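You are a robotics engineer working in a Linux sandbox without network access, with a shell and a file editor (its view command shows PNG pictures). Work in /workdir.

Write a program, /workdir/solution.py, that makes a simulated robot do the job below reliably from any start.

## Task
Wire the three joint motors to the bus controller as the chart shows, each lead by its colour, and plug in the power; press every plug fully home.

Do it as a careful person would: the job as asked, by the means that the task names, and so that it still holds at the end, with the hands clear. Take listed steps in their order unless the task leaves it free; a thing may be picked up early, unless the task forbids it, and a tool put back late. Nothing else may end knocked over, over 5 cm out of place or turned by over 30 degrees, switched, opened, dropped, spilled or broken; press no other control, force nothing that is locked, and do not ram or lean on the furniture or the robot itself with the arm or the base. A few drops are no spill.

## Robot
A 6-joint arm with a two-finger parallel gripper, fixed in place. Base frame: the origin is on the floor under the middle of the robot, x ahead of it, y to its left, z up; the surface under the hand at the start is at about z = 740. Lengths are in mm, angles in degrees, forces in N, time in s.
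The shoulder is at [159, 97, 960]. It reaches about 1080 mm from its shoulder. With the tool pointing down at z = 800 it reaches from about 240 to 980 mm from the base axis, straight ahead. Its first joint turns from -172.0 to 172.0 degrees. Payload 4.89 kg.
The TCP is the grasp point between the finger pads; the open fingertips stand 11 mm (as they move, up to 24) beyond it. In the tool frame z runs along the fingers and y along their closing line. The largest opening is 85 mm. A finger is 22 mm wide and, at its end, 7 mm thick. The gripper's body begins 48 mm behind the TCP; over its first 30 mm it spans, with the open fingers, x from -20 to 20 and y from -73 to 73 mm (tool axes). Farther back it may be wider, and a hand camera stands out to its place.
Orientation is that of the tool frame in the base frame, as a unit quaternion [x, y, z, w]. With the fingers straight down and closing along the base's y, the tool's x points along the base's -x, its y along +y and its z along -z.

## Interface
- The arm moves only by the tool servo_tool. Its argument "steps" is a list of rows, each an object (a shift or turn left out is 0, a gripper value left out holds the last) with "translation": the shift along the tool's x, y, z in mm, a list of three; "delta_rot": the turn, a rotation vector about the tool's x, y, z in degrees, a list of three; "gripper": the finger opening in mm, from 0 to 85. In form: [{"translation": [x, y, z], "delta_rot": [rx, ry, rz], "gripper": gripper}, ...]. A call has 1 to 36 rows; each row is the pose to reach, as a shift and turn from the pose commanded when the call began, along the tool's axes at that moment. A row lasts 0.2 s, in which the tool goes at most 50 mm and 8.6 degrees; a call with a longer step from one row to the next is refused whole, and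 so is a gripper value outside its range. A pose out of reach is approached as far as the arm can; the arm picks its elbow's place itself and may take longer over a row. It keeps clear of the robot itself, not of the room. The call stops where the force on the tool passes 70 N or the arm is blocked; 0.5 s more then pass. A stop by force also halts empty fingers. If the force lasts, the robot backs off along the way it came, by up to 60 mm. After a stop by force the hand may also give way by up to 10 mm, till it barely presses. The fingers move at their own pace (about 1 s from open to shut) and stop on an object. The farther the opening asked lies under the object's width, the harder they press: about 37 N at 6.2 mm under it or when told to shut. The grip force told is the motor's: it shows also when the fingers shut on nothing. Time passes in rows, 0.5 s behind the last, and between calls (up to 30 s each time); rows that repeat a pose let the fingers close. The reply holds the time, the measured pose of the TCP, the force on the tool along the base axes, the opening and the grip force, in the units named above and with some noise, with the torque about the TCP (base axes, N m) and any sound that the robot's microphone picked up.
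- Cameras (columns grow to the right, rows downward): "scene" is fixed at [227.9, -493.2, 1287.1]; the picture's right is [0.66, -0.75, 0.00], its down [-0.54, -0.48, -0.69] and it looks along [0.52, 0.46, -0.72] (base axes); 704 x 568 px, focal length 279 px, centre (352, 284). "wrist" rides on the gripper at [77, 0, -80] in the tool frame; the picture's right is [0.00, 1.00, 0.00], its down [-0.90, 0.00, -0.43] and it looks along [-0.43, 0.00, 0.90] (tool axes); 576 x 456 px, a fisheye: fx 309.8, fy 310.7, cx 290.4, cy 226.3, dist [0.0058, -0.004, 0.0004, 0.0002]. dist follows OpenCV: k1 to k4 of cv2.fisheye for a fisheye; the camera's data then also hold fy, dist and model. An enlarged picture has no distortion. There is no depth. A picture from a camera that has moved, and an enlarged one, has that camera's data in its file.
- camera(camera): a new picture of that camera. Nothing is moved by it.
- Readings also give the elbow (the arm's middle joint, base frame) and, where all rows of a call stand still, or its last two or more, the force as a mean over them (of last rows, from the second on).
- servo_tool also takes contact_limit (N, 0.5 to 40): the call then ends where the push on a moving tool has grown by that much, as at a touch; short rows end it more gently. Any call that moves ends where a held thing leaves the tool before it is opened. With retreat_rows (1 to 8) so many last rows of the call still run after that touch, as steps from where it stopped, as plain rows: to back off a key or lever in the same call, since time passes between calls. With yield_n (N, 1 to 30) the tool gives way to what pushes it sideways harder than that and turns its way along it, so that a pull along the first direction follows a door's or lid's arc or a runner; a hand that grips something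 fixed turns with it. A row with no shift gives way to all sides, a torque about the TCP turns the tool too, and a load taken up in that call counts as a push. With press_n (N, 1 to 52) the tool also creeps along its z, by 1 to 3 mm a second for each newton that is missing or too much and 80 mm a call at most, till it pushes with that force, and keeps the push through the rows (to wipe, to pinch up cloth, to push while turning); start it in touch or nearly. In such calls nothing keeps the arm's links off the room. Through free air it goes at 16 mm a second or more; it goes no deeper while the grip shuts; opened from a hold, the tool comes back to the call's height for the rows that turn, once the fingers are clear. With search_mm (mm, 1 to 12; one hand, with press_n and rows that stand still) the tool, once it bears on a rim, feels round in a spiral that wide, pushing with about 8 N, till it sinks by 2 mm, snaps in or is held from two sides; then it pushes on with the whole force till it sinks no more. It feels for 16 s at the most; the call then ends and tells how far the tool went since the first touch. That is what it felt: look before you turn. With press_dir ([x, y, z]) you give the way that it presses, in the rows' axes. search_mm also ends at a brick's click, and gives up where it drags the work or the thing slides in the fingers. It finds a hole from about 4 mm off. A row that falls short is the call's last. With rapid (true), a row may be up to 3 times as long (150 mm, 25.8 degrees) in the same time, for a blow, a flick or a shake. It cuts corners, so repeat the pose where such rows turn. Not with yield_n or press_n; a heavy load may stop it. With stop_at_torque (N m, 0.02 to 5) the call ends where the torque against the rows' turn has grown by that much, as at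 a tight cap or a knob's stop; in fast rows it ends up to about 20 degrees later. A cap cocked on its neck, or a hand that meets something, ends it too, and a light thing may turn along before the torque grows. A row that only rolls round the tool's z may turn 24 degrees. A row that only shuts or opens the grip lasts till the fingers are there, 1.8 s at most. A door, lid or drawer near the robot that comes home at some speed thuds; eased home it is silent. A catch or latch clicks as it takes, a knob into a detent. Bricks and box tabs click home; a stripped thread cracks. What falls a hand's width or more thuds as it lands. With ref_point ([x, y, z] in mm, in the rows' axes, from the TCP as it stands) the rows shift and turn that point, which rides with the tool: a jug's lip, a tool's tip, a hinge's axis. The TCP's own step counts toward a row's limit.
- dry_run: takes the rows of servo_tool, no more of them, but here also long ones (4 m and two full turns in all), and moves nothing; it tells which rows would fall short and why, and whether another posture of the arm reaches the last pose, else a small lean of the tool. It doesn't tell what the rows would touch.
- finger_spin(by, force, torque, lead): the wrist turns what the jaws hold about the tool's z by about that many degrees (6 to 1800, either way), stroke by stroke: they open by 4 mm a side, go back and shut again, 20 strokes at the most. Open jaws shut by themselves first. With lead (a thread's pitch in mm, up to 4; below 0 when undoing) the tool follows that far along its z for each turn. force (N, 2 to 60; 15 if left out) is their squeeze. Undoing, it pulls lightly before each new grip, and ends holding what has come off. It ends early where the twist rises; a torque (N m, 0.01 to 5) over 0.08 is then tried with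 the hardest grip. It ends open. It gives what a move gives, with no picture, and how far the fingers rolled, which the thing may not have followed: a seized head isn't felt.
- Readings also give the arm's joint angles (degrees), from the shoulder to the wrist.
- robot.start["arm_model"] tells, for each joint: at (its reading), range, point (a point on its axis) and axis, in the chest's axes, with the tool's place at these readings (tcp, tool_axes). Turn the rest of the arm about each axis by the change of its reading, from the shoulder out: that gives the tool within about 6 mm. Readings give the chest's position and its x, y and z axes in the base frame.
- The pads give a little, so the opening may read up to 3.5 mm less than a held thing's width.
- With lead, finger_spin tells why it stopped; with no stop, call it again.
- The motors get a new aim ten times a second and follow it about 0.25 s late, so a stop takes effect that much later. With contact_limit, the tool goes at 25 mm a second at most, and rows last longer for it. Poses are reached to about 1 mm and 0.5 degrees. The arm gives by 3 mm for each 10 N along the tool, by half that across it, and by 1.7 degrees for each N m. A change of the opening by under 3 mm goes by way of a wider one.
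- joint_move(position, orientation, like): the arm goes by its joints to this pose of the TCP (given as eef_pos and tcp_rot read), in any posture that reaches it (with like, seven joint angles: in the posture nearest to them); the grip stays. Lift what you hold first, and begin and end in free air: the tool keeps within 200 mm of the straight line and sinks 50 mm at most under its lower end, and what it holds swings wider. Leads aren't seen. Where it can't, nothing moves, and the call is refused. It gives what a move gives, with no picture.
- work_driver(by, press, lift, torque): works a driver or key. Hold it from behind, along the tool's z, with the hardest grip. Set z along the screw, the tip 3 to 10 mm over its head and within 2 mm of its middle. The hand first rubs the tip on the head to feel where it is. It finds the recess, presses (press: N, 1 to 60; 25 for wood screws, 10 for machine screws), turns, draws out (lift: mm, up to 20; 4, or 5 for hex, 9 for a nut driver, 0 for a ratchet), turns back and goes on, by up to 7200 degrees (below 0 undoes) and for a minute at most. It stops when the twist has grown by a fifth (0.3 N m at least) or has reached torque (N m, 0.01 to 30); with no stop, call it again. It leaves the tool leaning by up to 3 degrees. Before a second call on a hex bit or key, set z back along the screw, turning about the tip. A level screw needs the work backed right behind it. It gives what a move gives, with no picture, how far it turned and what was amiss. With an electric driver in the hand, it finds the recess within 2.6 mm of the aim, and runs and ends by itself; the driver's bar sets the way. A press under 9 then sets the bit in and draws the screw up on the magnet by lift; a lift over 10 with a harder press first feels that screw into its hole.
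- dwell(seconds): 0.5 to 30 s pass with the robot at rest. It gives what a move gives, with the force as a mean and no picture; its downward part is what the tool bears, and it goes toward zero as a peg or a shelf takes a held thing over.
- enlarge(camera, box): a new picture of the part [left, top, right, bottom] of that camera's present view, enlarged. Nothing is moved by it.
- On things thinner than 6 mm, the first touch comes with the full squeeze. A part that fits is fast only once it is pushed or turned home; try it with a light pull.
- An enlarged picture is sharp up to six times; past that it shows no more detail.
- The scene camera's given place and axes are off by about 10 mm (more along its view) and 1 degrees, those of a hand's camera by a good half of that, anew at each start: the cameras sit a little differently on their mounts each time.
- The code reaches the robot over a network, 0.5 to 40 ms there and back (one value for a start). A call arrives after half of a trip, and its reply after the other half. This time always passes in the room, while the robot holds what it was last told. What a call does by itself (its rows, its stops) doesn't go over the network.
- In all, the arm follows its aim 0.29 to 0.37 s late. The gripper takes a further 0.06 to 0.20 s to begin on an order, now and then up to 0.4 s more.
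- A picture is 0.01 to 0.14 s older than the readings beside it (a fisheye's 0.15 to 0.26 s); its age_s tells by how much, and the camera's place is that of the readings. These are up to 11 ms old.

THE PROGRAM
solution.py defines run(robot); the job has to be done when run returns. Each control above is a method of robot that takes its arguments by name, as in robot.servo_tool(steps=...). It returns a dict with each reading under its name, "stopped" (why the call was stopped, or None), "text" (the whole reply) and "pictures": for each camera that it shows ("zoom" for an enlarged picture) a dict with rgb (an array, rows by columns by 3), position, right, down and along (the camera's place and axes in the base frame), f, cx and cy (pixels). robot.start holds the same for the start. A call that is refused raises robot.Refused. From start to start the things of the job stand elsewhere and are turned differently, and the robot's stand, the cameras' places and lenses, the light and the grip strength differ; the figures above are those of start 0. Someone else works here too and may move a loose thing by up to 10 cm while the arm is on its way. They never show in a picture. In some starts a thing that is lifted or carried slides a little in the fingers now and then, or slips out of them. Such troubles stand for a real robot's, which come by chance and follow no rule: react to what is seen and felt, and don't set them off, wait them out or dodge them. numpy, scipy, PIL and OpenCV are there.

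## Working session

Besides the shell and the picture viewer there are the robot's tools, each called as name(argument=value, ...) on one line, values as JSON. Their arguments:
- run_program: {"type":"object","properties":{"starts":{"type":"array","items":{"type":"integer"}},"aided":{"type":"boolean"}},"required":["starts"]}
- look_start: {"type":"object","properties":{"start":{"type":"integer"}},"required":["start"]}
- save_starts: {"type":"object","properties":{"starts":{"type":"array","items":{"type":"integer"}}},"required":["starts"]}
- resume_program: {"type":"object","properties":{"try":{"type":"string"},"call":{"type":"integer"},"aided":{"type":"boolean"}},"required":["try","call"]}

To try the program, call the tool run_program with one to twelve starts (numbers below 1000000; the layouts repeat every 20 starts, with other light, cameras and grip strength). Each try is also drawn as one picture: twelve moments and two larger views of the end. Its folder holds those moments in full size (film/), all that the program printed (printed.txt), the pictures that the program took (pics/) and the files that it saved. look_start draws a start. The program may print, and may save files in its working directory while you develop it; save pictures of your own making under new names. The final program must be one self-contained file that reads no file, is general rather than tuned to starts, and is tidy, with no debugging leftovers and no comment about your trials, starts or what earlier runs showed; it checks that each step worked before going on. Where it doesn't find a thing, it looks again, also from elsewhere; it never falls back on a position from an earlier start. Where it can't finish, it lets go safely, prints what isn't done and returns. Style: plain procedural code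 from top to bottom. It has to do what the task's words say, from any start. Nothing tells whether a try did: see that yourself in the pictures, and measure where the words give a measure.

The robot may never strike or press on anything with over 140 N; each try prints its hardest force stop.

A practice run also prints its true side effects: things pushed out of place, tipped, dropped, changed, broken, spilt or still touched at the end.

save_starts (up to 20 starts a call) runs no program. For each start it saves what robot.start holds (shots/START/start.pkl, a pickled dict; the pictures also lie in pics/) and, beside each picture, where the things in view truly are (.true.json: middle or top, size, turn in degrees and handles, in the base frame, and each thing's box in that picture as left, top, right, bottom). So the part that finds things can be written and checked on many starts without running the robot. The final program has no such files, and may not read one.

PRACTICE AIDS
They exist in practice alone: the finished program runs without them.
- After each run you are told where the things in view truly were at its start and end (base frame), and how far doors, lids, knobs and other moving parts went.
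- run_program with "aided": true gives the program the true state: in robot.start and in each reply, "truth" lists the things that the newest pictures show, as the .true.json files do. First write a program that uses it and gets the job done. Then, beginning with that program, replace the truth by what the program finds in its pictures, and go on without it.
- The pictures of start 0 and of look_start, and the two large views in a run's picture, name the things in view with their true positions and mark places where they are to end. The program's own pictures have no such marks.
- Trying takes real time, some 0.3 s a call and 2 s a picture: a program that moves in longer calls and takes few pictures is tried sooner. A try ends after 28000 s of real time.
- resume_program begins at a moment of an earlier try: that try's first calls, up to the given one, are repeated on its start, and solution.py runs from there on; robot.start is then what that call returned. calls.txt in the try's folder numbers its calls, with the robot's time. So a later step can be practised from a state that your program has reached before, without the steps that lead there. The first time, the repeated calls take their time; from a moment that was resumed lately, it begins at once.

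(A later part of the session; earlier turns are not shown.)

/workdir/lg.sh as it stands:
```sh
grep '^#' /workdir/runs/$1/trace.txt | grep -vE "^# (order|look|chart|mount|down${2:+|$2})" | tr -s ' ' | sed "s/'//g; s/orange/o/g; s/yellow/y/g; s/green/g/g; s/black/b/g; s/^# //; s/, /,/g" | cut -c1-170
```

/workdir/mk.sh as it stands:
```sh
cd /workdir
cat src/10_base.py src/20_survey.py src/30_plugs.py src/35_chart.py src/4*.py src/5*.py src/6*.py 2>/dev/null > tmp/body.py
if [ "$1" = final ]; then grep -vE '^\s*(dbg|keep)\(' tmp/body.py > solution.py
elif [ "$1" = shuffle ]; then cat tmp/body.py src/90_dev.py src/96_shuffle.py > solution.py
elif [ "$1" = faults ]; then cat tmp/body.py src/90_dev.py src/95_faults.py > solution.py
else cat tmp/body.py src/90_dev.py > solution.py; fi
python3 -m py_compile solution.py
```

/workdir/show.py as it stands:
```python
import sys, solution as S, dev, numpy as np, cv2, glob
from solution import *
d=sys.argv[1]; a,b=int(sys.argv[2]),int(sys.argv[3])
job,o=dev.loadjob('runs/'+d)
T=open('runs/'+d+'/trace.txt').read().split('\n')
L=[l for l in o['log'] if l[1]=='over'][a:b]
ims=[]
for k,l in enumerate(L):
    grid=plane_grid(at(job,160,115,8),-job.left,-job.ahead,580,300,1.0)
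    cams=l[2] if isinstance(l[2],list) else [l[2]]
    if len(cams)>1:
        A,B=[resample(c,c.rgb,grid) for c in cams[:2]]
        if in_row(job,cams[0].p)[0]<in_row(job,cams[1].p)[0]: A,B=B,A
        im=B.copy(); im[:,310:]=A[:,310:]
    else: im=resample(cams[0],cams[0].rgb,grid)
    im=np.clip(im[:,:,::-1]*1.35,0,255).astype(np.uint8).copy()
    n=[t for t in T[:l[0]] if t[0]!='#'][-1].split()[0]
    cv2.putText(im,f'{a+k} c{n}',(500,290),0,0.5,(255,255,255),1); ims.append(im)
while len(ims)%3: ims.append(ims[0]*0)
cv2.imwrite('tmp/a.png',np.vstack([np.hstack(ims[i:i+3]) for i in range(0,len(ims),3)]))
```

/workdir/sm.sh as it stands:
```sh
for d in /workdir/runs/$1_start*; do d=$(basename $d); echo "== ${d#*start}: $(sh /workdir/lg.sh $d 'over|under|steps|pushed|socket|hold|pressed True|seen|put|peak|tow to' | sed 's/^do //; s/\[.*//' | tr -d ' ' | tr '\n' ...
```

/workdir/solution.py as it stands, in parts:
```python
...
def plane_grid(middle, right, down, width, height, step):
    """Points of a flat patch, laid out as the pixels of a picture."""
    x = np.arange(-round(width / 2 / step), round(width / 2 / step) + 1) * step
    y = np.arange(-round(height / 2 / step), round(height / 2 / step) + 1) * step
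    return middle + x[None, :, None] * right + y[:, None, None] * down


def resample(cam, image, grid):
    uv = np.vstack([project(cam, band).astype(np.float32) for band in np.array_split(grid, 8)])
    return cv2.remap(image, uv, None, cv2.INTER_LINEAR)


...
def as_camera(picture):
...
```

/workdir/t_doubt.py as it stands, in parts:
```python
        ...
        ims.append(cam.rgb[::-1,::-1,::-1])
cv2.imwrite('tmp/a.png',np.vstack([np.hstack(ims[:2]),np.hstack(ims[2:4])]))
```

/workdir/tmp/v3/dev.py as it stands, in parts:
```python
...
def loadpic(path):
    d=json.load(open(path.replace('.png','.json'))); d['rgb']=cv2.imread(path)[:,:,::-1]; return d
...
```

View /workdir/runs/032_start501/film.png

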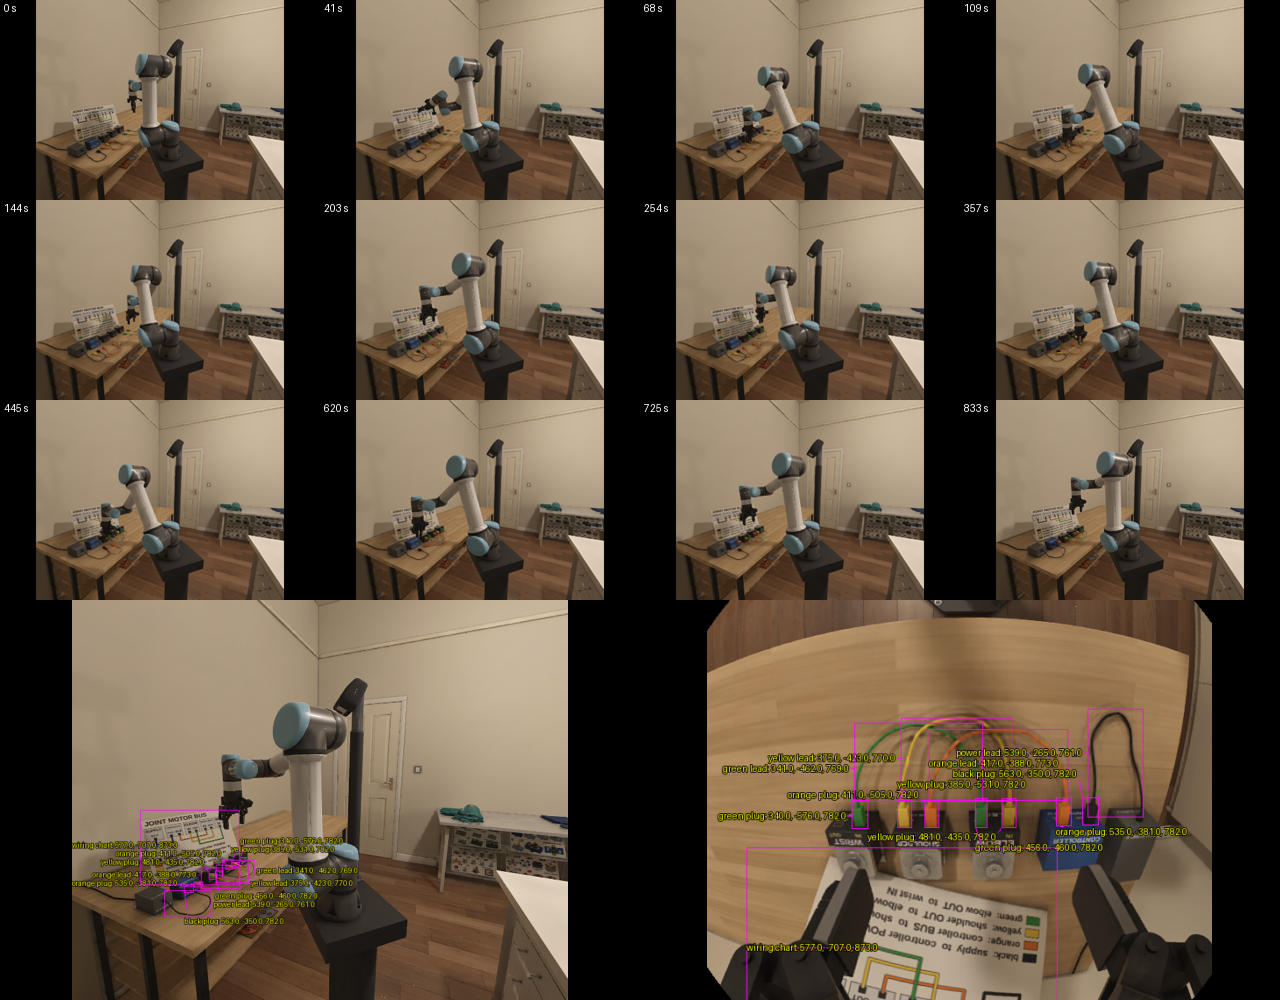

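run_program(starts=[510,511,512,513,514,515,516,517,518,519])

```text
start 510: the program ran to its end; ended at 1113 s after 636 calls; force stops 0; side effects: none; picture: runs/033_start510/film.png
truly, at the start (base frame, mm): orange lead middle [589.0, -277.0, 743.0]; orange plug middle [684.0, -300.0, 746.0], turned -130.0 degrees; orange plug middle [627.0, -368.0, 746.0], turned -130.0 degrees; yellow lead middle [517.0, -262.0, 744.0]; yellow plug middle [614.0, -284.0, 747.0], turned -128.0 degrees; yellow plug middle [557.0, -352.0, 746.0], turned -129.0 degrees; green lead middle [416.0, -356.0, 743.0]; green plug middle [503.0, -402.0, 746.0], turned -145.0 degrees; green plug middle [431.0, -454.0, 746.0], turned -145.0 degrees; power lead middle [721.0, -190.0, 749.0]; black plug middle [720.0, -254.0, 746.0], turned -139.0 degrees
truly, at the end (base frame, mm): orange lead middle [594.0, -353.0, 773.0]; orange plug middle [712.0, -345.0, 782.0], turned -135.0 degrees; orange plug middle [587.0, -470.0, 782.0], turned -135.0 degrees; yellow lead middle [554.0, -388.0, 769.0]; yellow plug middle [658.0, -399.0, 782.0], turned -135.0 degrees; yellow plug middle [562.0, -495.0, 782.0], turned -135.0 degrees; green lead middle [519.0, -425.0, 770.0]; green plug middle [633.0, -424.0, 782.0], turned -135.0 degrees; green plug middle [517.0, -540.0, 782.0], turned -137.0 degrees; power lead middle [714.0, -232.0, 761.0]; black plug middle [740.0, -314.0, 782.0], turned -135.0 degrees; wiring chart middle [828.0, -660.0, 873.0], turned -152.0 degrees
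Done: every plug is home.

start 511: the program ran to its end; ended at 683 s after 408 calls; force stops 0; side effects: none; picture: runs/033_start511/film.png
truly, at the start (base frame, mm): orange lead middle [494.0, -233.0, 743.0]; orange plug middle [583.0, -274.0, 746.0], turned -141.0 degrees; orange plug middle [515.0, -329.0, 746.0], turned -141.0 degrees; yellow lead middle [287.0, -405.0, 743.0]; yellow plug middle [385.0, -409.0, 746.0], turned -119.0 degrees; yellow plug middle [343.0, -486.0, 746.0], turned -119.0 degrees; green lead middle [191.0, -507.0, 743.0]; green plug middle [287.0, -525.0, 746.0], turned -127.0 degrees; green plug middle [235.0, -595.0, 746.0], turned -127.0 degrees; power lead middle [571.0, -282.0, 754.0]; black plug middle [572.0, -371.0, 746.0], turned -138.0 degrees
truly, at the end (base frame, mm): orange lead middle [453.0, -423.0, 772.0]; orange plug middle [570.0, -416.0, 782.0], turned -135.0 degrees; orange plug middle [446.0, -540.0, 781.0], turned -136.0 degrees; yellow lead middle [410.0, -460.0, 765.0]; yellow plug middle [517.0, -470.0, 782.0], turned -135.0 degrees; yellow plug middle [420.0, -566.0, 782.0], turned -135.0 degrees; green lead middle [377.0, -497.0, 769.0]; green plug middle [491.0, -495.0, 782.0], turned -135.0 degrees; green plug middle [375.0, -611.0, 782.0], turned -135.0 degrees; power lead middle [577.0, -296.0, 762.0]; black plug middle [599.0, -385.0, 782.0], turned -135.0 degrees
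Done: every plug is home.

start 512: the program ran to its end; ended at 574 s after 374 calls; force stops 0; side effects: none; picture: runs/033_start512/film.png
truly, at the start (base frame, mm): orange lead middle [558.0, -387.0, 743.0]; orange plug middle [623.0, -461.0, 746.0], turned -165.0 degrees; orange plug middle [538.0, -483.0, 746.0], turned -165.0 degrees; yellow lead middle [409.0, -503.0, 743.0]; yellow plug middle [506.0, -521.0, 746.0], turned -127.0 degrees; yellow plug middle [453.0, -591.0, 746.0], turned -127.0 degrees; green lead middle [285.0, -541.0, 743.0]; green plug middle [378.0, -572.0, 746.0], turned -135.0 degrees; green plug middle [316.0, -634.0, 746.0], turned -135.0 degrees; power lead middle [645.0, -329.0, 749.0]; black plug middle [635.0, -391.0, 746.0], turned -135.0 degrees
truly, at the end (base frame, mm): orange lead middle [524.0, -494.0, 771.0]; orange plug middle [641.0, -487.0, 782.0], turned -135.0 degrees; orange plug middle [517.0, -611.0, 782.0], turned -135.0 degrees; yellow lead middle [481.0, -530.0, 767.0]; yellow plug middle [587.0, -541.0, 782.0], turned -135.0 degrees; yellow plug middle [491.0, -637.0, 782.0], turned -135.0 degrees; green lead middle [447.0, -567.0, 773.0]; green plug middle [562.0, -566.0, 782.0], turned -135.0 degrees; green plug middle [446.0, -682.0, 782.0], turned -135.0 degrees; power lead middle [645.0, -370.0, 761.0]; black plug middle [669.0, -456.0, 782.0], turned -135.0 degrees
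Done: every plug is home.

start 513: the program ran to its end; ended at 584 s after 358 calls; force stops 0; side effects: none; picture: runs/033_start513/film.png
truly, at the start (base frame, mm): orange lead middle [459.0, -211.0, 743.0]; orange plug middle [549.0, -250.0, 746.0], turned -140.0 degrees; orange plug middle [481.0, -307.0, 746.0], turned -140.0 degrees; yellow lead middle [402.0, -332.0, 743.0]; yellow plug middle [487.0, -380.0, 746.0], turned -146.0 degrees; yellow plug middle [414.0, -430.0, 746.0], turned -146.0 degrees; green lead middle [215.0, -341.0, 742.0]; green plug middle [312.0, -361.0, 746.0], turned -128.0 degrees; green plug middle [257.0, -430.0, 746.0], turned -128.0 degrees; power lead middle [603.0, -175.0, 749.0]; black plug middle [602.0, -255.0, 746.0], turned -137.0 degrees
truly, at the end (base frame, mm): orange lead middle [488.0, -317.0, 771.0]; orange plug middle [606.0, -310.0, 782.0], turned -135.0 degrees; orange plug middle [481.0, -434.0, 782.0], turned -135.0 degrees; yellow lead middle [445.0, -353.0, 767.0]; yellow plug middle [552.0, -364.0, 782.0], turned -135.0 degrees; yellow plug middle [456.0, -460.0, 782.0], turned -135.0 degrees; green lead middle [412.0, -390.0, 773.0]; green plug middle [527.0, -389.0, 782.0], turned -135.0 degrees; green plug middle [411.0, -505.0, 782.0], turned -135.0 degrees; power lead middle [609.0, -194.0, 760.0]; black plug middle [634.0, -279.0, 782.0], turned -135.0 degrees
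Done: every plug is home.

start 514: the program ran to its end; ended at 655 s after 414 calls; force stops 0; side effects: none; picture: runs/033_start514/film.png
truly, at the start (base frame, mm): orange lead middle [468.0, -251.0, 743.0]; orange plug middle [564.0, -273.0, 746.0], turned -130.0 degrees; orange plug middle [508.0, -341.0, 746.0], turned -130.0 degrees; yellow lead middle [331.0, -248.0, 742.0]; yellow plug middle [412.0, -304.0, 746.0], turned -151.0 degrees; yellow plug middle [335.0, -347.0, 746.0], turned -151.0 degrees; green lead middle [266.0, -484.0, 743.0]; green plug middle [337.0, -551.0, 746.0], turned -159.0 degrees; green plug middle [255.0, -582.0, 746.0], turned -159.0 degrees; power lead middle [539.0, -225.0, 752.0]; black plug middle [523.0, -296.0, 746.0], turned -133.0 degrees
truly, at the end (base frame, mm): orange lead middle [418.0, -388.0, 770.0]; orange plug middle [535.0, -381.0, 782.0], turned -135.0 degrees; orange plug middle [411.0, -505.0, 782.0], turned -135.0 degrees; yellow lead middle [375.0, -424.0, 767.0]; yellow plug middle [481.0, -434.0, 782.0], turned -135.0 degrees; yellow plug middle [385.0, -530.0, 782.0], turned -135.0 degrees; green lead middle [342.0, -461.0, 772.0]; green plug middle [456.0, -460.0, 782.0], turned -135.0 degrees; green plug middle [340.0, -576.0, 782.0], turned -135.0 degrees; power lead middle [545.0, -257.0, 763.0]; black plug middle [564.0, -350.0, 782.0], turned -135.0 degrees; wiring chart middle [666.0, -678.0, 873.0], turned -147.0 degrees
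Done: every plug is home.

start 515: the program ran to its end; ended at 584 s after 376 calls; force stops 0; side effects: none; picture: runs/033_start515/film.png
truly, at the start (base frame, mm): orange lead middle [514.0, -356.0, 743.0]; orange plug middle [612.0, -365.0, 746.0], turned -122.0 degrees; orange plug middle [566.0, -440.0, 746.0], turned -122.0 degrees; yellow lead middle [443.0, -442.0, 743.0]; yellow plug middle [531.0, -485.0, 746.0], turned -143.0 degrees; yellow plug middle [461.0, -539.0, 746.0], turned -143.0 degrees; green lead middle [371.0, -574.0, 743.0]; green plug middle [466.0, -598.0, 746.0], turned -131.0 degrees; green plug middle [409.0, -665.0, 746.0], turned -131.0 degrees; power lead middle [676.0, -294.0, 749.0]; black plug middle [660.0, -352.0, 746.0], turned -132.0 degrees
truly, at the end (base frame, mm): orange lead middle [559.0, -459.0, 772.0]; orange plug middle [676.0, -451.0, 782.0], turned -135.0 degrees; orange plug middle [552.0, -576.0, 782.0], turned -135.0 degrees; yellow lead middle [516.0, -494.0, 768.0]; yellow plug middle [623.0, -505.0, 782.0], turned -135.0 degrees; yellow plug middle [527.0, -601.0, 782.0], turned -135.0 degrees; green lead middle [482.0, -532.0, 773.0]; green plug middle [597.0, -531.0, 782.0], turned -135.0 degrees; green plug middle [481.0, -647.0, 782.0], turned -135.0 degrees; power lead middle [681.0, -335.0, 761.0]; black plug middle [705.0, -421.0, 782.0], turned -135.0 degrees
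Done: every plug is home.

start 516: the program ran to its end; ended at 642 s after 399 calls; force stops 0; side effects: none; picture: runs/033_start516/film.png
truly, at the start (base frame, mm): orange lead middle [469.0, -413.0, 744.0]; orange plug middle [565.0, -393.0, 746.0], turned -105.0 degrees; orange plug middle [543.0, -478.0, 746.0], turned -105.0 degrees; yellow lead middle [423.0, -461.0, 743.0]; yellow plug middle [508.0, -506.0, 747.0], turned -147.0 degrees; yellow plug middle [436.0, -561.0, 746.0], turned -146.0 degrees; green lead middle [318.0, -630.0, 743.0]; green plug middle [415.0, -645.0, 746.0], turned -125.0 degrees; green plug middle [364.0, -717.0, 746.0], turned -125.0 degrees; power lead middle [648.0, -338.0, 749.0]; black plug middle [648.0, -409.0, 746.0], turned -143.0 degrees
truly, at the end (base frame, mm): orange lead middle [524.0, -494.0, 771.0]; orange plug middle [641.0, -487.0, 782.0], turned -135.0 degrees; orange plug middle [517.0, -611.0, 782.0], turned -135.0 degrees; yellow lead middle [481.0, -530.0, 767.0]; yellow plug middle [587.0, -540.0, 782.0], turned -135.0 degrees; yellow plug middle [491.0, -637.0, 782.0], turned -135.0 degrees; green lead middle [447.0, -567.0, 773.0]; green plug middle [562.0, -566.0, 782.0], turned -135.0 degrees; green plug middle [446.0, -682.0, 782.0], turned -135.0 degrees; power lead middle [643.0, -374.0, 760.0]; black plug middle [670.0, -456.0, 782.0], turned -135.0 degrees; wiring chart middle [783.0, -779.0, 873.0], turned -144.0 degrees
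Done: every plug is home.

start 517: the program ran to its end; ended at 601 s after 375 calls; force stops 0; side effects: none; picture: runs/033_start517/film.png
truly, at the start (base frame, mm): orange lead middle [538.0, -265.0, 743.0]; orange plug middle [621.0, -317.0, 746.0], turned -149.0 degrees; orange plug middle [546.0, -363.0, 746.0], turned -148.0 degrees; yellow lead middle [403.0, -364.0, 743.0]; yellow plug middle [499.0, -382.0, 746.0], turned -127.0 degrees; yellow plug middle [446.0, -452.0, 746.0], turned -127.0 degrees; green lead middle [385.0, -463.0, 743.0]; green plug middle [456.0, -535.0, 746.0], turned -165.0 degrees; green plug middle [371.0, -557.0, 746.0], turned -165.0 degrees; power lead middle [681.0, -243.0, 749.0]; black plug middle [694.0, -313.0, 746.0], turned -128.0 degrees
truly, at the end (base frame, mm): orange lead middle [560.0, -388.0, 770.0]; orange plug middle [677.0, -380.0, 782.0], turned -135.0 degrees; orange plug middle [552.0, -505.0, 782.0], turned -135.0 degrees; yellow lead middle [516.0, -423.0, 769.0]; yellow plug middle [623.0, -434.0, 782.0], turned -135.0 degrees; yellow plug middle [527.0, -531.0, 782.0], turned -135.0 degrees; green lead middle [480.0, -464.0, 772.0]; green plug middle [597.0, -460.0, 782.0], turned -135.0 degrees; green plug middle [481.0, -576.0, 782.0], turned -135.0 degrees; power lead middle [681.0, -265.0, 760.0]; black plug middle [705.0, -350.0, 782.0], turned -135.0 degrees; wiring chart middle [757.0, -704.0, 873.0], turned -132.0 degrees
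Done: every plug is home.

start 518: the program ran to its end; ended at 605 s after 383 calls; force stops 0; side effects: none; picture: runs/033_start518/film.png
truly, at the start (base frame, mm): orange lead middle [606.0, -374.0, 743.0]; orange plug middle [671.0, -447.0, 746.0], turned -165.0 degrees; orange plug middle [586.0, -470.0, 746.0], turned -165.0 degrees; yellow lead middle [476.0, -456.0, 743.0]; yellow plug middle [549.0, -523.0, 746.0], turned -159.0 degrees; yellow plug middle [466.0, -554.0, 746.0], turned -159.0 degrees; green lead middle [370.0, -672.0, 743.0]; green plug middle [468.0, -683.0, 746.0], turned -123.0 degrees; green plug middle [420.0, -757.0, 746.0], turned -123.0 degrees; power lead middle [718.0, -330.0, 749.0]; black plug middle [708.0, -396.0, 746.0], turned -141.0 degrees
truly, at the end (base frame, mm): orange lead middle [595.0, -494.0, 772.0]; orange plug middle [712.0, -486.0, 782.0], turned -135.0 degrees; orange plug middle [588.0, -611.0, 782.0], turned -135.0 degrees; yellow lead middle [551.0, -530.0, 768.0]; yellow plug middle [658.0, -541.0, 782.0], turned -135.0 degrees; yellow plug middle [562.0, -637.0, 782.0], turned -135.0 degrees; green lead middle [518.0, -567.0, 774.0]; green plug middle [633.0, -566.0, 782.0], turned -135.0 degrees; green plug middle [517.0, -682.0, 782.0], turned -135.0 degrees; power lead middle [715.0, -372.0, 761.0]; black plug middle [740.0, -456.0, 782.0], turned -135.0 degrees
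Done: every plug is home.

start 519: the program ran to its end; ended at 560 s after 357 calls; force stops 0; side effects: none; picture: runs/033_start519/film.png
truly, at the start (base frame, mm): orange lead middle [512.0, -337.0, 743.0]; orange plug middle [605.0, -369.0, 746.0], turned -135.0 degrees; orange plug middle [543.0, -431.0, 746.0], turned -135.0 degrees; yellow lead middle [441.0, -416.0, 743.0]; yellow plug middle [519.0, -476.0, 746.0], turned -154.0 degrees; yellow plug middle [440.0, -515.0, 746.0], turned -154.0 degrees; green lead middle [327.0, -530.0, 743.0]; green plug middle [412.0, -578.0, 746.0], turned -146.0 degrees; green plug middle [339.0, -628.0, 746.0], turned -146.0 degrees; power lead middle [649.0, -271.0, 749.0]; black plug middle [666.0, -335.0, 746.0], turned -129.0 degrees
truly, at the end (base frame, mm): orange lead middle [524.0, -423.0, 772.0]; orange plug middle [641.0, -416.0, 782.0], turned -135.0 degrees; orange plug middle [517.0, -540.0, 782.0], turned -136.0 degrees; yellow lead middle [480.0, -459.0, 768.0]; yellow plug middle [587.0, -470.0, 782.0], turned -135.0 degrees; yellow plug middle [491.0, -566.0, 782.0], turned -135.0 degrees; green lead middle [447.0, -496.0, 774.0]; green plug middle [562.0, -495.0, 782.0], turned -135.0 degrees; green plug middle [446.0, -611.0, 782.0], turned -135.0 degrees; power lead middle [644.0, -302.0, 760.0]; black plug middle [670.0, -385.0, 782.0], turned -135.0 degrees; wiring chart middle [769.0, -730.0, 873.0], turned -144.0 degrees
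Done: every plug is home.
```

```bash
cd /workdir; ls runs/033_start510/pics | wc -l; ls runs/033_start510/pics | head -8; cat runs/033_start510/pics/$(ls runs/033_start510/pics | grep json | sed -n 20p); echo; sed -n '25,60p' runs/033_start510/calls.txt | tr '\n' ';'; ls runs/032_start501/pics | wc -l
```

```text
332
000_scene.json
000_scene.png
000_wrist.json
000_wrist.png
003_wrist.json
003_wrist.png
005_wrist.json
005_wrist.png
{"position": [364.7, -382.8, 932.5], "right": [0.7083, 0.7059, 0.0017], "down": [0.6368, -0.6401, 0.4298], "along": [0.3045, -0.3033, -0.9029], "f": 558.1, "cx": -21.1, "cy": 283.1, "age_s": 0.201}
25 43.6 s servo_tool;26 43.7 s camera;27 47.9 s servo_tool;28 47.9 s camera;29 52.1 s servo_tool;30 52.1 s camera;31 56.4 s servo_tool;32 56.4 s enlarge;33 58.7 s servo_tool;34 58.7 s enlarge;35 61.0 s servo_tool;36 61.0 s enlarge;37 70.2 s servo_tool;38 72.3 s servo_tool;39 73.4 s servo_tool;40 74.5 s servo_tool;41 76.2 s servo_tool;42 77.4 s servo_tool;43 79.3 s servo_tool;44 81.9 s servo_tool;45 83.8 s servo_tool;46 85.0 s servo_tool;47 91.0 s servo_tool;48 93.3 s servo_tool;49 93.3 s camera;50 97.5 s servo_tool;51 97.5 s camera;52 101.2 s servo_tool;53 101.2 s enlarge;54 103.5 s servo_tool;55 103.5 s enlarge;56 105.8 s servo_tool;57 105.8 s enlarge;58 115.7 s servo_tool;59 117.9 s servo_tool;60 118.9 s servo_tool;258
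```

View /workdir/runs/033_start510/film.png

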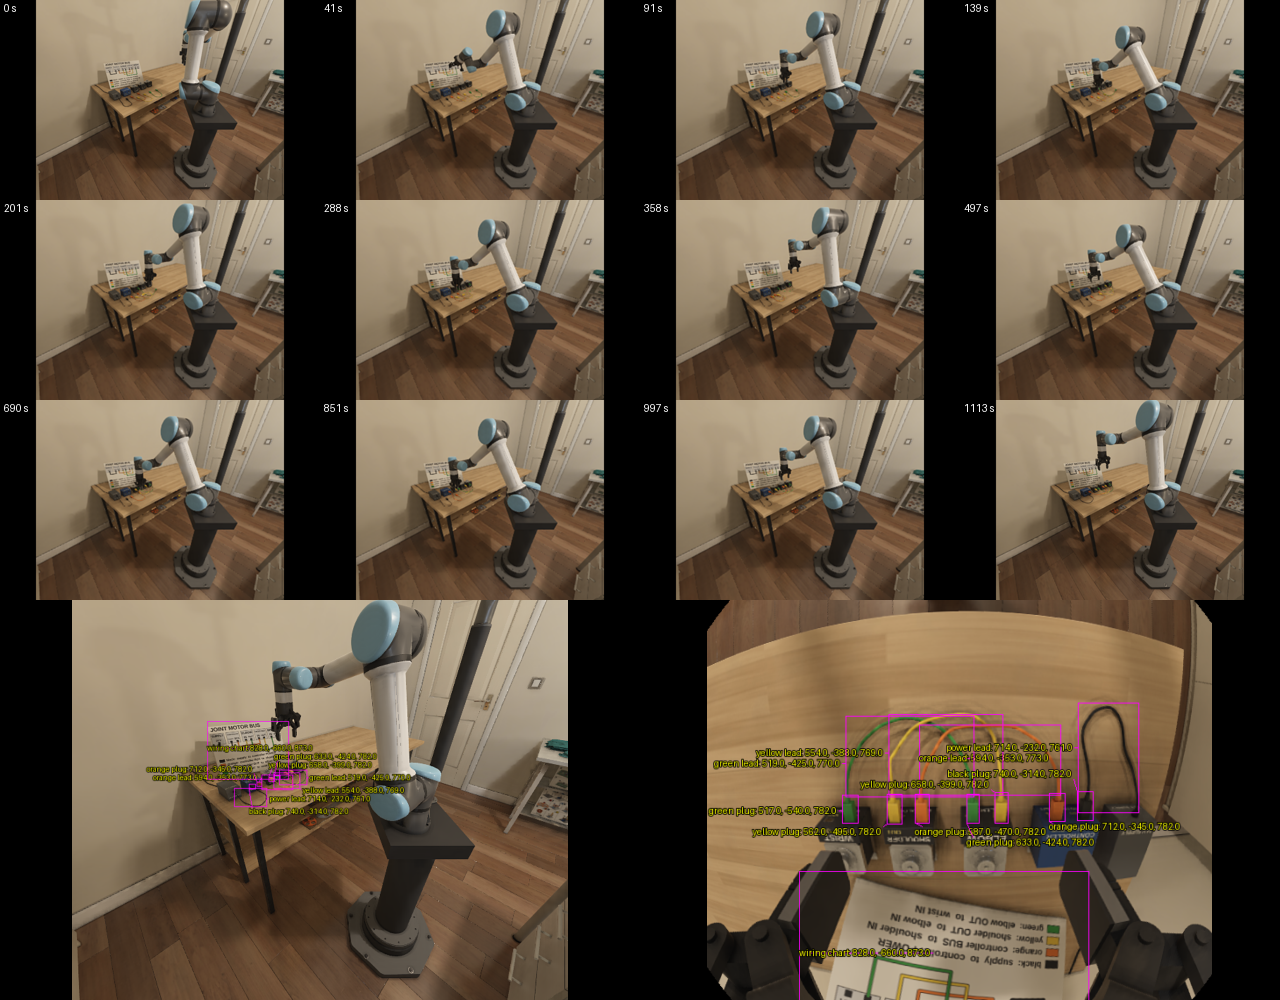

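```bash
cd /workdir && cat > ov.py <<'EOF'
"""plan views from a final-build try: python3 ov.py RUN"""
import sys, glob, json, cv2, numpy as np, dev, solution as S
from solution import *
d='runs/'+sys.argv[1]
fs=sorted(glob.glob(d+'/pics/*_wrist.png'))
cams=[(int(f.split('/')[-1].split('_')[0]),as_camera(dev.loadpic(f))) for f in fs]
cams=[(n,c) for n,c in cams if n>26]
left=np.array([1,1,0])/2**.5; ahead=np.array([1,-1,0])/2**.5
ims=[]
for (n,A),(m,B) in zip(cams,cams[1:]):
    if m-n==2 and abs((B.p-A.p)@left-220)<15:
        o=B.p+70*left+170*ahead; o[2]=748
        grid=plane_grid(o-160*left-115*ahead,-left,-ahead,580,300,1.0)
        im=resample(B,B.rgb,grid); im[:,310:]=resample(A,A.rgb,grid)[:,310:]
        im=np.clip(im[:,:,::-1]*1.25,0,255).astype(np.uint8).copy()
        cv2.putText(im,f'{len(ims)} c{n}',(490,290),0,0.5,(255,255,255),1); ims.append(im)
print(len(ims))
while len(ims)%3: ims.append(ims[0]*0)
cv2.imwrite('tmp/a.png',np.vstack([np.hstack(ims[i:i+3]) for i in range(0,len(ims),3)]))
EOF
for s in 032_start50{0..9} 033_start51{1..9}; do echo -n "$s: "; python3 ov.py $s; done | tr '\n' ' '; python3 ov.py 033_start510
```

```text
032_start500: 3 032_start501: 7 032_start502: 6 032_start503: 7 032_start504: 6 032_start505: 6 032_start506: 6 032_start507: 5 032_start508: 7 032_start509: 5 033_start511: 8 033_start512: 6 033_start513: 5 033_start514: 6 033_start515: 5 033_start516: 5 033_start517: 7 033_start518: 6 033_start519: 5 16
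```

View /workdir/tmp/a.png

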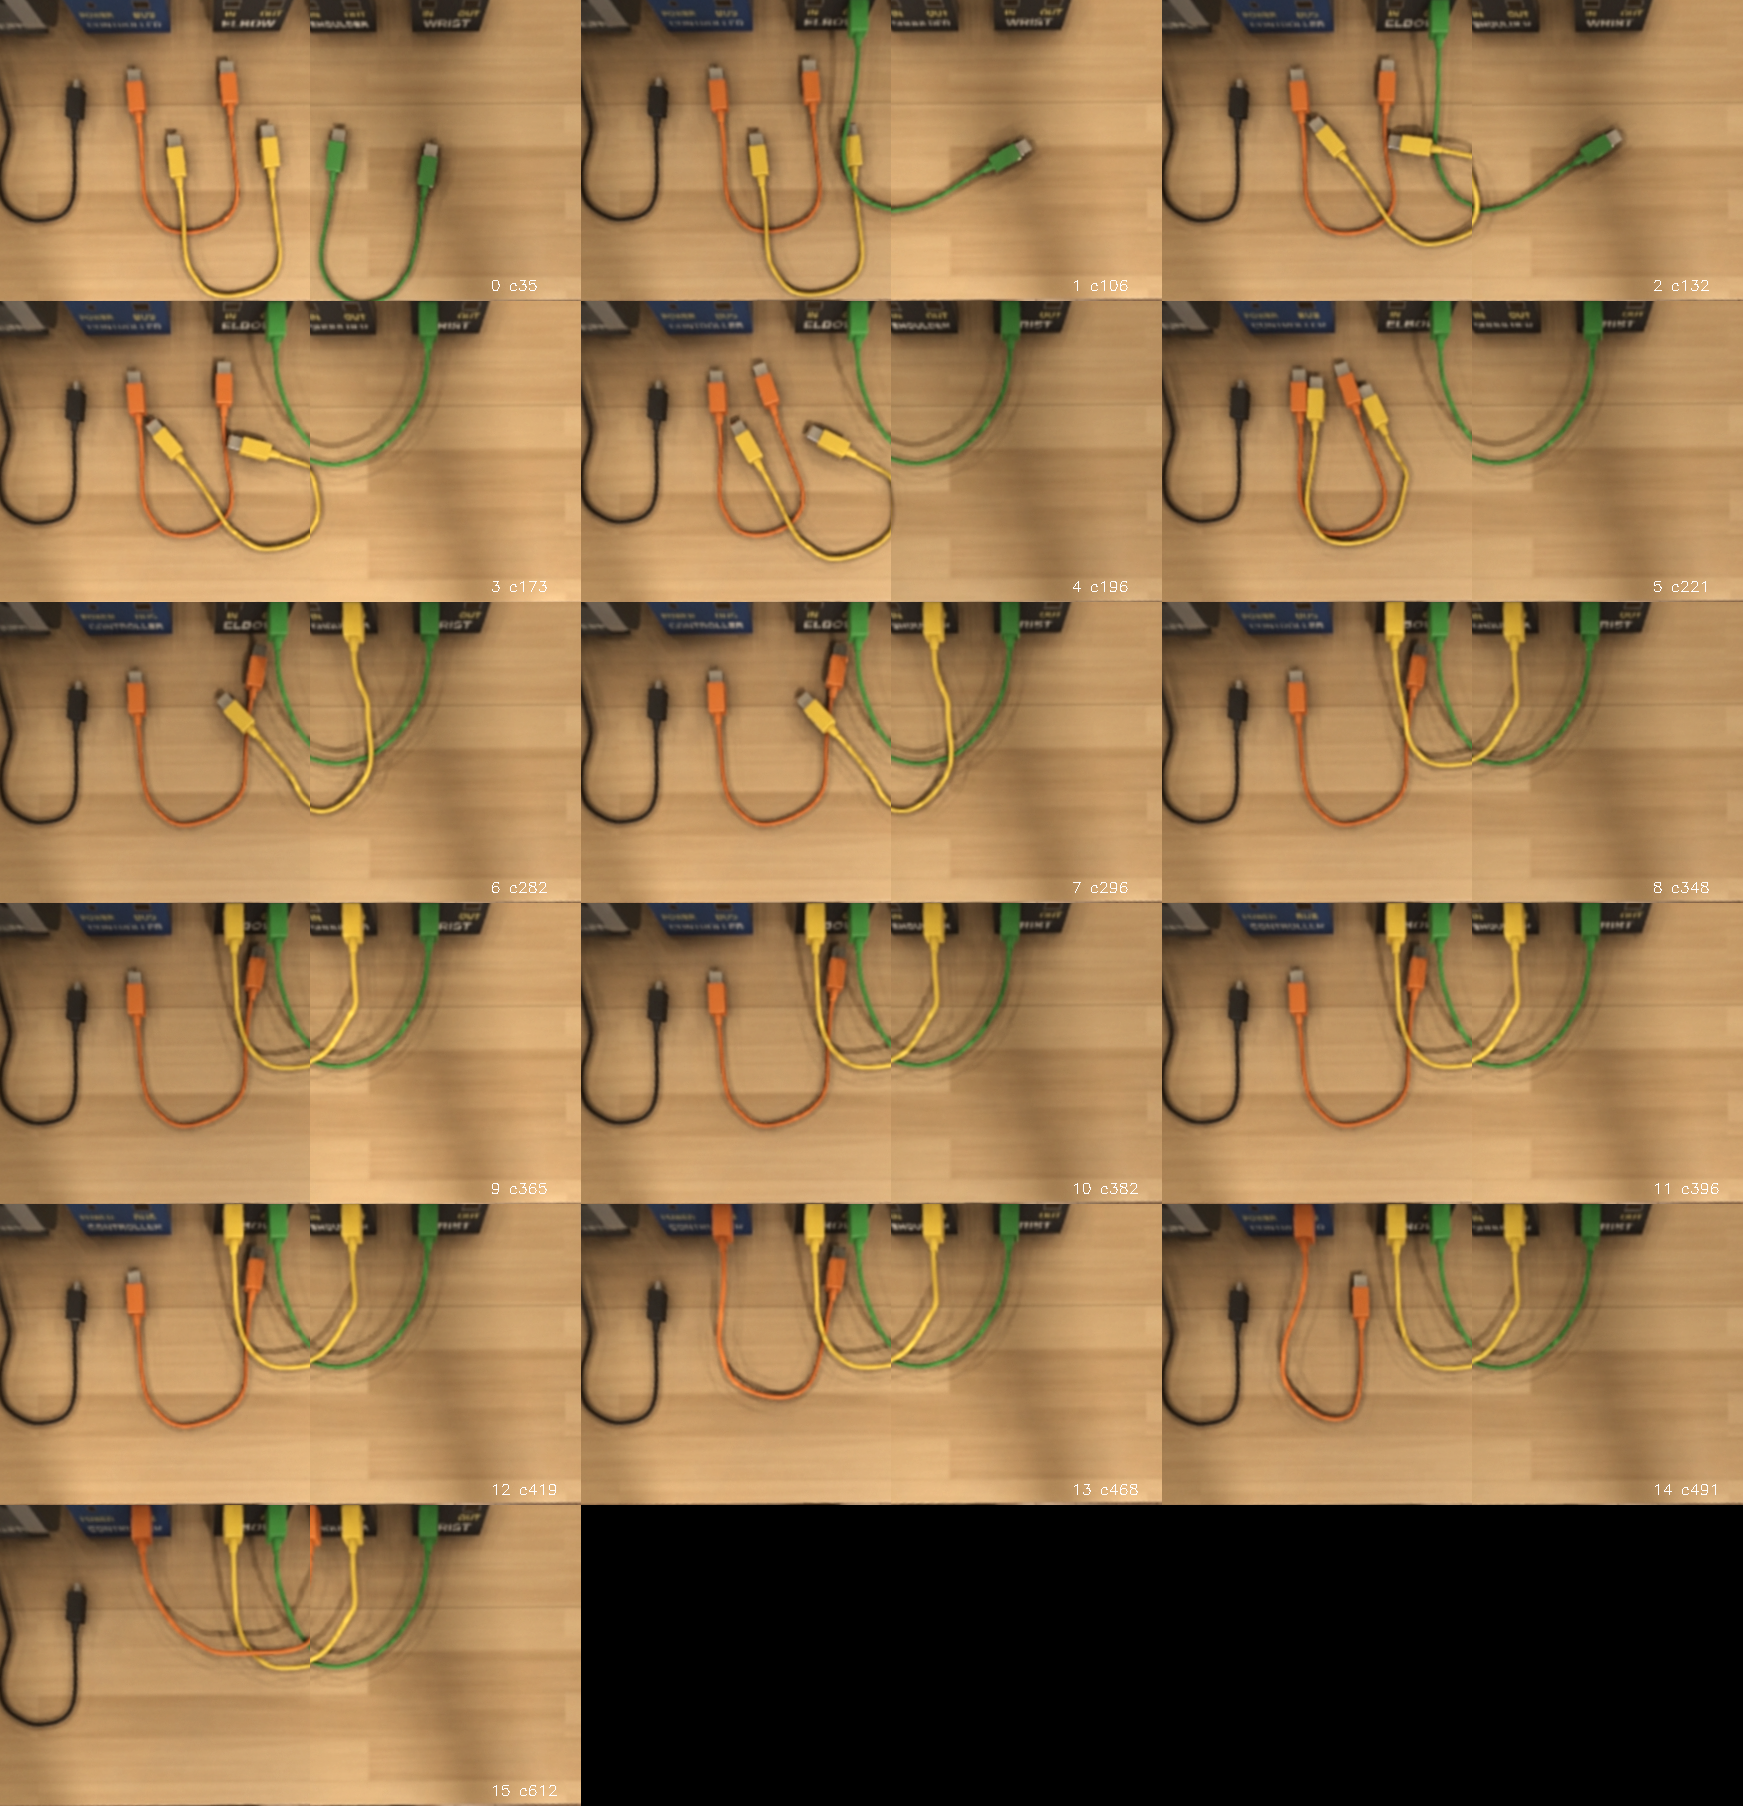

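```bash
cd /workdir && sed -n '25,110p' runs/033_start510/calls.txt | awk '{printf "%s:%s ", $1, substr($4,1,3)}'; echo; sh mk.sh
```

```text
25:ser 26:cam 27:ser 28:cam 29:ser 30:cam 31:ser 32:enl 33:ser 34:enl 35:ser 36:enl 37:ser 38:ser 39:ser 40:ser 41:ser 42:ser 43:ser 44:ser 45:ser 46:ser 47:ser 48:ser 49:cam 50:ser 51:cam 52:ser 53:enl 54:ser 55:enl 56:ser 57:enl 58:ser 59:ser 60:ser 61:ser 62:ser 63:ser 64:ser 65:ser 66:ser 67:enl 68:ser 69:ser 70:ser 71:ser 72:ser 73:ser 74:ser 75:ser 76:ser 77:ser 78:ser 79:ser 80:ser 81:ser 82:ser 83:ser 84:ser 85:ser 86:cam 87:ser 88:cam 89:ser 90:enl 91:ser 92:enl 93:ser 94:enl 95:ser 96:ser 97:ser 98:ser 99:ser 100:ser 101:ser 102:ser 103:ser 104:ser 105:ser 106:ser 107:ser 108:cam 109:ser 110:cam 
```

run_program(starts=[510,501], aided=true)

```text
start 510: the program ran to its end; ended at 661 s after 399 calls; force stops 0; side effects: none; picture: runs/034_start510/film.png
truly, at the start (base frame, mm): orange lead middle [589.0, -277.0, 743.0]; orange plug middle [684.0, -300.0, 746.0], turned -130.0 degrees; orange plug middle [627.0, -368.0, 746.0], turned -130.0 degrees; yellow lead middle [517.0, -262.0, 744.0]; yellow plug middle [614.0, -284.0, 747.0], turned -128.0 degrees; yellow plug middle [557.0, -352.0, 746.0], turned -129.0 degrees; green lead middle [416.0, -356.0, 743.0]; green plug middle [503.0, -402.0, 746.0], turned -145.0 degrees; green plug middle [431.0, -454.0, 746.0], turned -145.0 degrees; power lead middle [721.0, -190.0, 749.0]; black plug middle [720.0, -254.0, 746.0], turned -139.0 degrees
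truly, at the end (base frame, mm): orange lead middle [594.0, -352.0, 774.0]; orange plug middle [712.0, -345.0, 782.0], turned -135.0 degrees; orange plug middle [587.0, -470.0, 782.0], turned -135.0 degrees; yellow lead middle [551.0, -388.0, 771.0]; yellow plug middle [658.0, -399.0, 782.0], turned -135.0 degrees; yellow plug middle [562.0, -495.0, 782.0], turned -135.0 degrees; green lead middle [518.0, -426.0, 770.0]; green plug middle [633.0, -424.0, 782.0], turned -135.0 degrees; green plug middle [517.0, -540.0, 782.0], turned -135.0 degrees; power lead middle [714.0, -232.0, 760.0]; black plug middle [740.0, -314.0, 782.0], turned -135.0 degrees; wiring chart middle [828.0, -660.0, 873.0], turned -152.0 degrees
Done: every plug is home.

start 501: the program ran to its end; ended at 819 s after 485 calls; force stops 0; side effects: none; picture: runs/034_start501/film.png
truly, at the start (base frame, mm): orange lead middle [399.0, -334.0, 743.0]; orange plug middle [499.0, -336.0, 746.0], turned -118.0 degrees; orange plug middle [454.0, -417.0, 746.0], turned -118.0 degrees; yellow lead middle [386.0, -323.0, 744.0]; yellow plug middle [470.0, -381.0, 746.0], turned -149.0 degrees; yellow plug middle [395.0, -413.0, 746.0], turned -142.0 degrees; green lead middle [213.0, -527.0, 743.0]; green plug middle [311.0, -533.0, 746.0], turned -120.0 degrees; green plug middle [267.0, -610.0, 746.0], turned -120.0 degrees; power lead middle [538.0, -229.0, 749.0]; black plug middle [529.0, -297.0, 746.0], turned -137.0 degrees; wiring chart middle [577.0, -707.0, 873.0], turned -154.0 degrees
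truly, at the end (base frame, mm): orange lead middle [417.0, -388.0, 774.0]; orange plug middle [535.0, -381.0, 782.0], turned -135.0 degrees; orange plug middle [410.0, -505.0, 782.0], turned -135.0 degrees; yellow lead middle [375.0, -422.0, 770.0]; yellow plug middle [481.0, -434.0, 782.0], turned -135.0 degrees; yellow plug middle [385.0, -531.0, 782.0], turned -135.0 degrees; green lead middle [341.0, -462.0, 769.0]; green plug middle [456.0, -460.0, 782.0], turned -135.0 degrees; green plug middle [340.0, -576.0, 782.0], turned -135.0 degrees; power lead middle [539.0, -265.0, 761.0]; black plug middle [563.0, -350.0, 782.0], turned -135.0 degrees; wiring chart middle [577.0, -707.0, 873.0], turned -154.0 degrees
Done: every plug is home.
```

```bash
cd /workdir; cp solution.py tmp/dev_build.py; sh mk.sh final; cmp solution.py tmp/final_032.py && echo "final restored"; sh sm.sh 034; grep '^# ' runs/034_start510/trace.txt | grep -E '^# (order|over|under|steps|do|seen|put|tow|missed|FAILED|doubt)' | head -40 | tr -s ' ' | cut -c1-200; ls runs/033_start510/pics | grep wrist.png | tr '\n' ' '
```

```text
final restored
== 501: o4aside y2across g3 g6 y5aside o4aside y5 y2 b0aside tow FAILED b0aside tow o4 o1 b0 
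== 510: y5aside g6 g3 o4aside y5 y2 o4 o1 b0 
# over {'orange': [(10, 64, 0, 1.04), (98, 58, 0, 1.07)], 'yellow': [(48, 126, 0, 1.1), (136, 118, 0, 1.09)], 'green': [(210, 122, -15, 1.04), (298, 136, -15, 1.08)], 'black': [(-50, 70, 0, 0.86)]}
# under {'orange': {'yellow': [54, 181]}}
# order oygb 87 [(2, [48, 142]), (5, [232, 74]), (3, [236, 140])] [[1, 1], [2, 36], [2, 83], [0]]
# order ogyb 68 [(2, [48, 142]), (5, [232, 74])] [[1, 1], [1, 5], [2, 36], [0]]
# order yogb 45 [(4, [56, 58]), (3, [236, 140])] [[102, 3], [149, 2], [2, 83], [0]]
# order ygob 42 [(3, [182, 84]), (4, [56, 58])] [[119, 3], [1, 1], [152, 2], [0]]
# order goyb 69 [(2, [48, 142]), (5, [232, 74])] [[1, 5], [52, 1], [2, 36], [0]]
# order gyob 41 [(5, [136, 132]), (4, [56, 58])] [[1, 1], [164, 3], [152, 2], [0]]
# steps [('yR aside', 42), ('gL aside', 42), ('oR aside', 43), ('gL aside', 46), ('oR aside', 46)]
# seen yellow [135.66 118.5 6.55] head 5.85 up [-0.01 0. 1. ] 0.94 cost 0.0 23 [-2. 0. -3.98]
# do yellow 5 aside
# down [-0.33 -0.68 0.29]
# put at [136. 132. 6.5] -0.0
# over {'orange': [(10, 64, 0, 1.04), (98, 58, 0, 1.07)], 'yellow': [(48, 126, 0, 1.08), (136, 132, 0, 1.1)], 'green': [(210, 122, -15, 1.03), (298, 136, -15, 1.08)], 'black': [(-50, 70, 0, 0.86)]}
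# under {'orange': {'yellow': [53, 182]}}
# order oygb 113 [(2, [48, 140]), (5, [244, 132]), (3, [236, 140])] [[1, 1], [14, 42], [2, 83], [0]]
# order ogyb 82 [(2, [48, 140]), (5, [232, 74])] [[1, 1], [1, 5], [2, 41], [0]]
# order yogb 39 [(4, [136, 58]), (3, [236, 140])] [[103, 2], [1, 1], [2, 83], [0]]
# order ygob 42 [(3, [182, 84]), (4, [56, 58])] [[110, 3], [1, 1], [152, 2], [0]]
# order goyb 82 [(2, [48, 140]), (5, [232, 74])] [[1, 5], [52, 1], [2, 41], [0]]
# order gyob 26 [(4, [56, 58])] [[1, 1], [164, 3], [152, 2], [0]]
# steps [('gR', 26), ('gL', 26), ('oR aside', 40), ('gL aside', 40), ('gL aside', 42)]
# seen green [296.27 135.72 6.45] head -9.51 up [-0. 0. 1.] 0.8 cost 0.0 23 [-2. 0. -3.95]
# do green 6 
# down [-0.19 -0.06 -0.05]
# over {'orange': [(10, 64, 0, 1.04), (98, 58, 0, 1.06)], 'yellow': [(48, 126, 0, 1.08), (136, 132, 0, 1.1)], 'green': [(196, 98, 30, 1.01)], 'black': [(-50, 70, 0, 0.87)]}
# under {'orange': {'yellow': [53, 182]}}
# order oygb 179 [(2, [48, 142]), (5, [198, 152]), (3, [154, 56])] [[5, 1], [2, 37], [0], [0]]
# order ogyb 181 [(3, [216, 98]), (2, [48, 142]), (5, [198, 164])] [[1, 1], [0], [46, 37], [0]]
# order yogb 122 [(4, [136, 58]), (3, [154, 56])] [[101, 2], [23, 1], [0], [0]]
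# order ygob 92 [(3, [184, 82]), (4, [56, 58])] [[108, 3], [0], [152, 2], [0]]
# order goyb 114 [(2, [48, 142]), (5, [198, 164])] [[0], [52, 1], [46, 37], [0]]
# order gyob 25 [(4, [56, 58])] [[0], [164, 3], [152, 2], [0]]
# steps [('gL', 25), ('oR aside', 93), ('gL aside', 94), ('gL', 114), ('oR aside', 122)]
# seen green [194.99 97.94 6.33] head 36.49 up [-0.02 -0. 1. ] 0.83 cost 0.0 23 [-2. -0. -3.83]
# do green 3 
# down [ 0.22 -0.02 0.55]
# over {'orange': [(10, 64, 0, 1.04), (98, 58, 0, 1.06)], 'yellow': [(48, 126, 0, 1.08), (136, 132, 0, 1.1)], 'black': [(-50, 70, 0, 0.86)]}
# under {'orange': {'yellow': [53, 182]}}
# order oyb 114 [(2, [48, 142]), (5, [198, 164])] [[52, 1], [46, 37], [0]]
000_wrist.png 003_wrist.png 005_wrist.png 008_wrist.png 010_wrist.png 012_wrist.png 015_wrist.png 017_wrist.png 020_wrist.png 022_wrist.png 025_wrist.png 027_wrist.png 030_wrist.png 032_wrist.png 035_wrist.png 037_wrist.png 061_wrist.png 064_wrist.png 106_wrist.png 108_wrist.png 132_wrist.png 134_wrist.png 173_wrist.png 175_wrist.png 196_wrist.png 198_wrist.png 221_wrist.png 223_wrist.png 258_wrist.png 261_wrist.png 282_wrist.png 284_wrist.png 296_wrist.png 298_wrist.png 348_wrist.png 350_wrist.png 365_wrist.png 367_wrist.png 382_wrist.png 384_wrist.png 396_wrist.png 398_wrist.png 419_wrist.png 421_wrist.png 468_wrist.png 470_wrist.png 491_wrist.png 493_wrist.png 612_wrist.png 614_wrist.png 
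```

```bash
cd /workdir && sh mk.sh; python3 show.py 034_start501 0 15; sh lg.sh 034_start501 'under|pushed|socket|hold|pressed|peak' | sed -n '14,70p' | cut -c1-150; sh mk.sh final
```

```text
do g 3 
over {o: [(18,76,-15,1.05),(92,108,-15,1.09)],y: [(-68,82,15,1.0),(120,142,-45,1.08)],g: [(304,68,-45,1.08)],b: [(-34,74,0,0.92)]}
steps [(gR,48),(yR aside,79),(yR aside,109),(gR,121),(oL,139)]
seen g [303.24 67.48 6.17] head -44.83 up [-0. 0.08 1. ] 0.8 cost 0.0 23 [-2. -0. -3.67]
do g 6 
over {o: [(18,76,-15,1.05),(92,106,-15,1.09)],y: [(-68,82,15,1.0),(120,142,-45,1.07)],b: [(-34,74,0,0.92)]}
steps [(yR aside,49),(oL,109),(oR,111),(oR aside,123),(oL aside,124)]
seen y [120.53 142.15 6.27] head -50.51 up [ 0.01 -0.02 1. ] 0.96 cost 8.9 23 [-8. -0. -3.77]
do y 5 aside
put at [130. 156. 6.5] 0.0
over {o: [(20,76,-30,1.02),(92,108,-30,1.03)],y: [(-50,104,30,1.0),(134,152,-30,1.1)],b: [(-34,76,0,0.93)]}
steps [(oR aside,42),(yR,88),(yR aside,128),(oL,168),(oR,170)]
seen o [ 90.88 107.83 6.56] head -22.91 up [ 0. -0.01 1. ] 0.93 cost 1.0 23 [-2. 0. -4.]
do o 4 aside
put at [ 78. 112. 6.5] 0.0
over {o: [(20,76,-15,1.07),(78,112,0,1.1)],y: [(-50,106,30,1.03),(132,152,-30,1.1)],b: [(-34,74,0,0.91)]}
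steps [(yR,14),(oL,74),(oR,75),(yL,169)]
seen y [132.15 151.34 6.19] head -31.57 up [ 0.01 -0. 1. ] 0.93 cost 0.0 23 [-2. -0. -3.69]
do y 5 
over {o: [(38,82,-30,1.03),(78,112,0,1.02)],y: [(-8,112,75,1.08)],b: [(20,78,-15,0.97)]}
steps [(yL,19),(bR aside,74),(oL,131),(oR,132)]
seen y [ -5.99 112.93 8.27] head 74.15 up [-0.06 -0.1 0.99] 0.92 cost 8.45 23 [ 1. 0. -4.06]
do y 2 
over {o: [(38,84,-30,1.02),(78,112,0,1.09)],b: [(20,76,-15,0.94)]}
steps [(bR aside,19),(oR,79),(oL,144)]
seen b [19.31 76.57 6.15] head -14.87 up [-0. 0.08 1. ] 0.55 cost 73.59 23 [ 1. 1.5 -0.65]
do b 0 aside
tow [-10.24 162.72 0.7 ] 41.27
FAILED
over {o: [(38,84,-30,1.02),(78,112,0,1.04)],b: [(18,74,-15,0.91)]}
steps [(bR aside,31),(oR,78),(oL,144)]
seen b [17.83 73.62 6.08] head -21.52 up [0. 0.11 0.99] 0.52 cost 54.67 23 [ 1. 1.5 -0.58]
do b 0 aside
tow [ 0.39 116.67 0.7 ] 31.65
tow to [-18. 72. 6.5]
over {o: [(38,84,-30,1.02),(78,112,0,1.02)],b: [(-18,72,0,0.93)]}
steps [(oR,2),(oL,69)]
seen o [ 78.93 111.85 6.6 ] head -3.28 up [-0. -0.03 1. ] 0.89 cost 5.2 23 [ 1. 1.5 -4. ]
do o 4 
over {o: [(48,76,45,1.04)],b: [(-18,70,0,0.89)]}
steps [(oL,0)]
seen o [47.48 74.43 6.14] head 40.28 up [ 0.01 -0.02 1. ] 0.91 cost 0.0 23 [-2. 0. -3.64]
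do o 1 
over {b: [(-18,72,0,0.95)]}
steps [(bR,0)]
seen b [-17.62 72.17 6.21] head -0.03 up [-0.01 0. 1. ] 0.64 cost 0.0 23 [-2. 0. -3.71]
do b 0 
```

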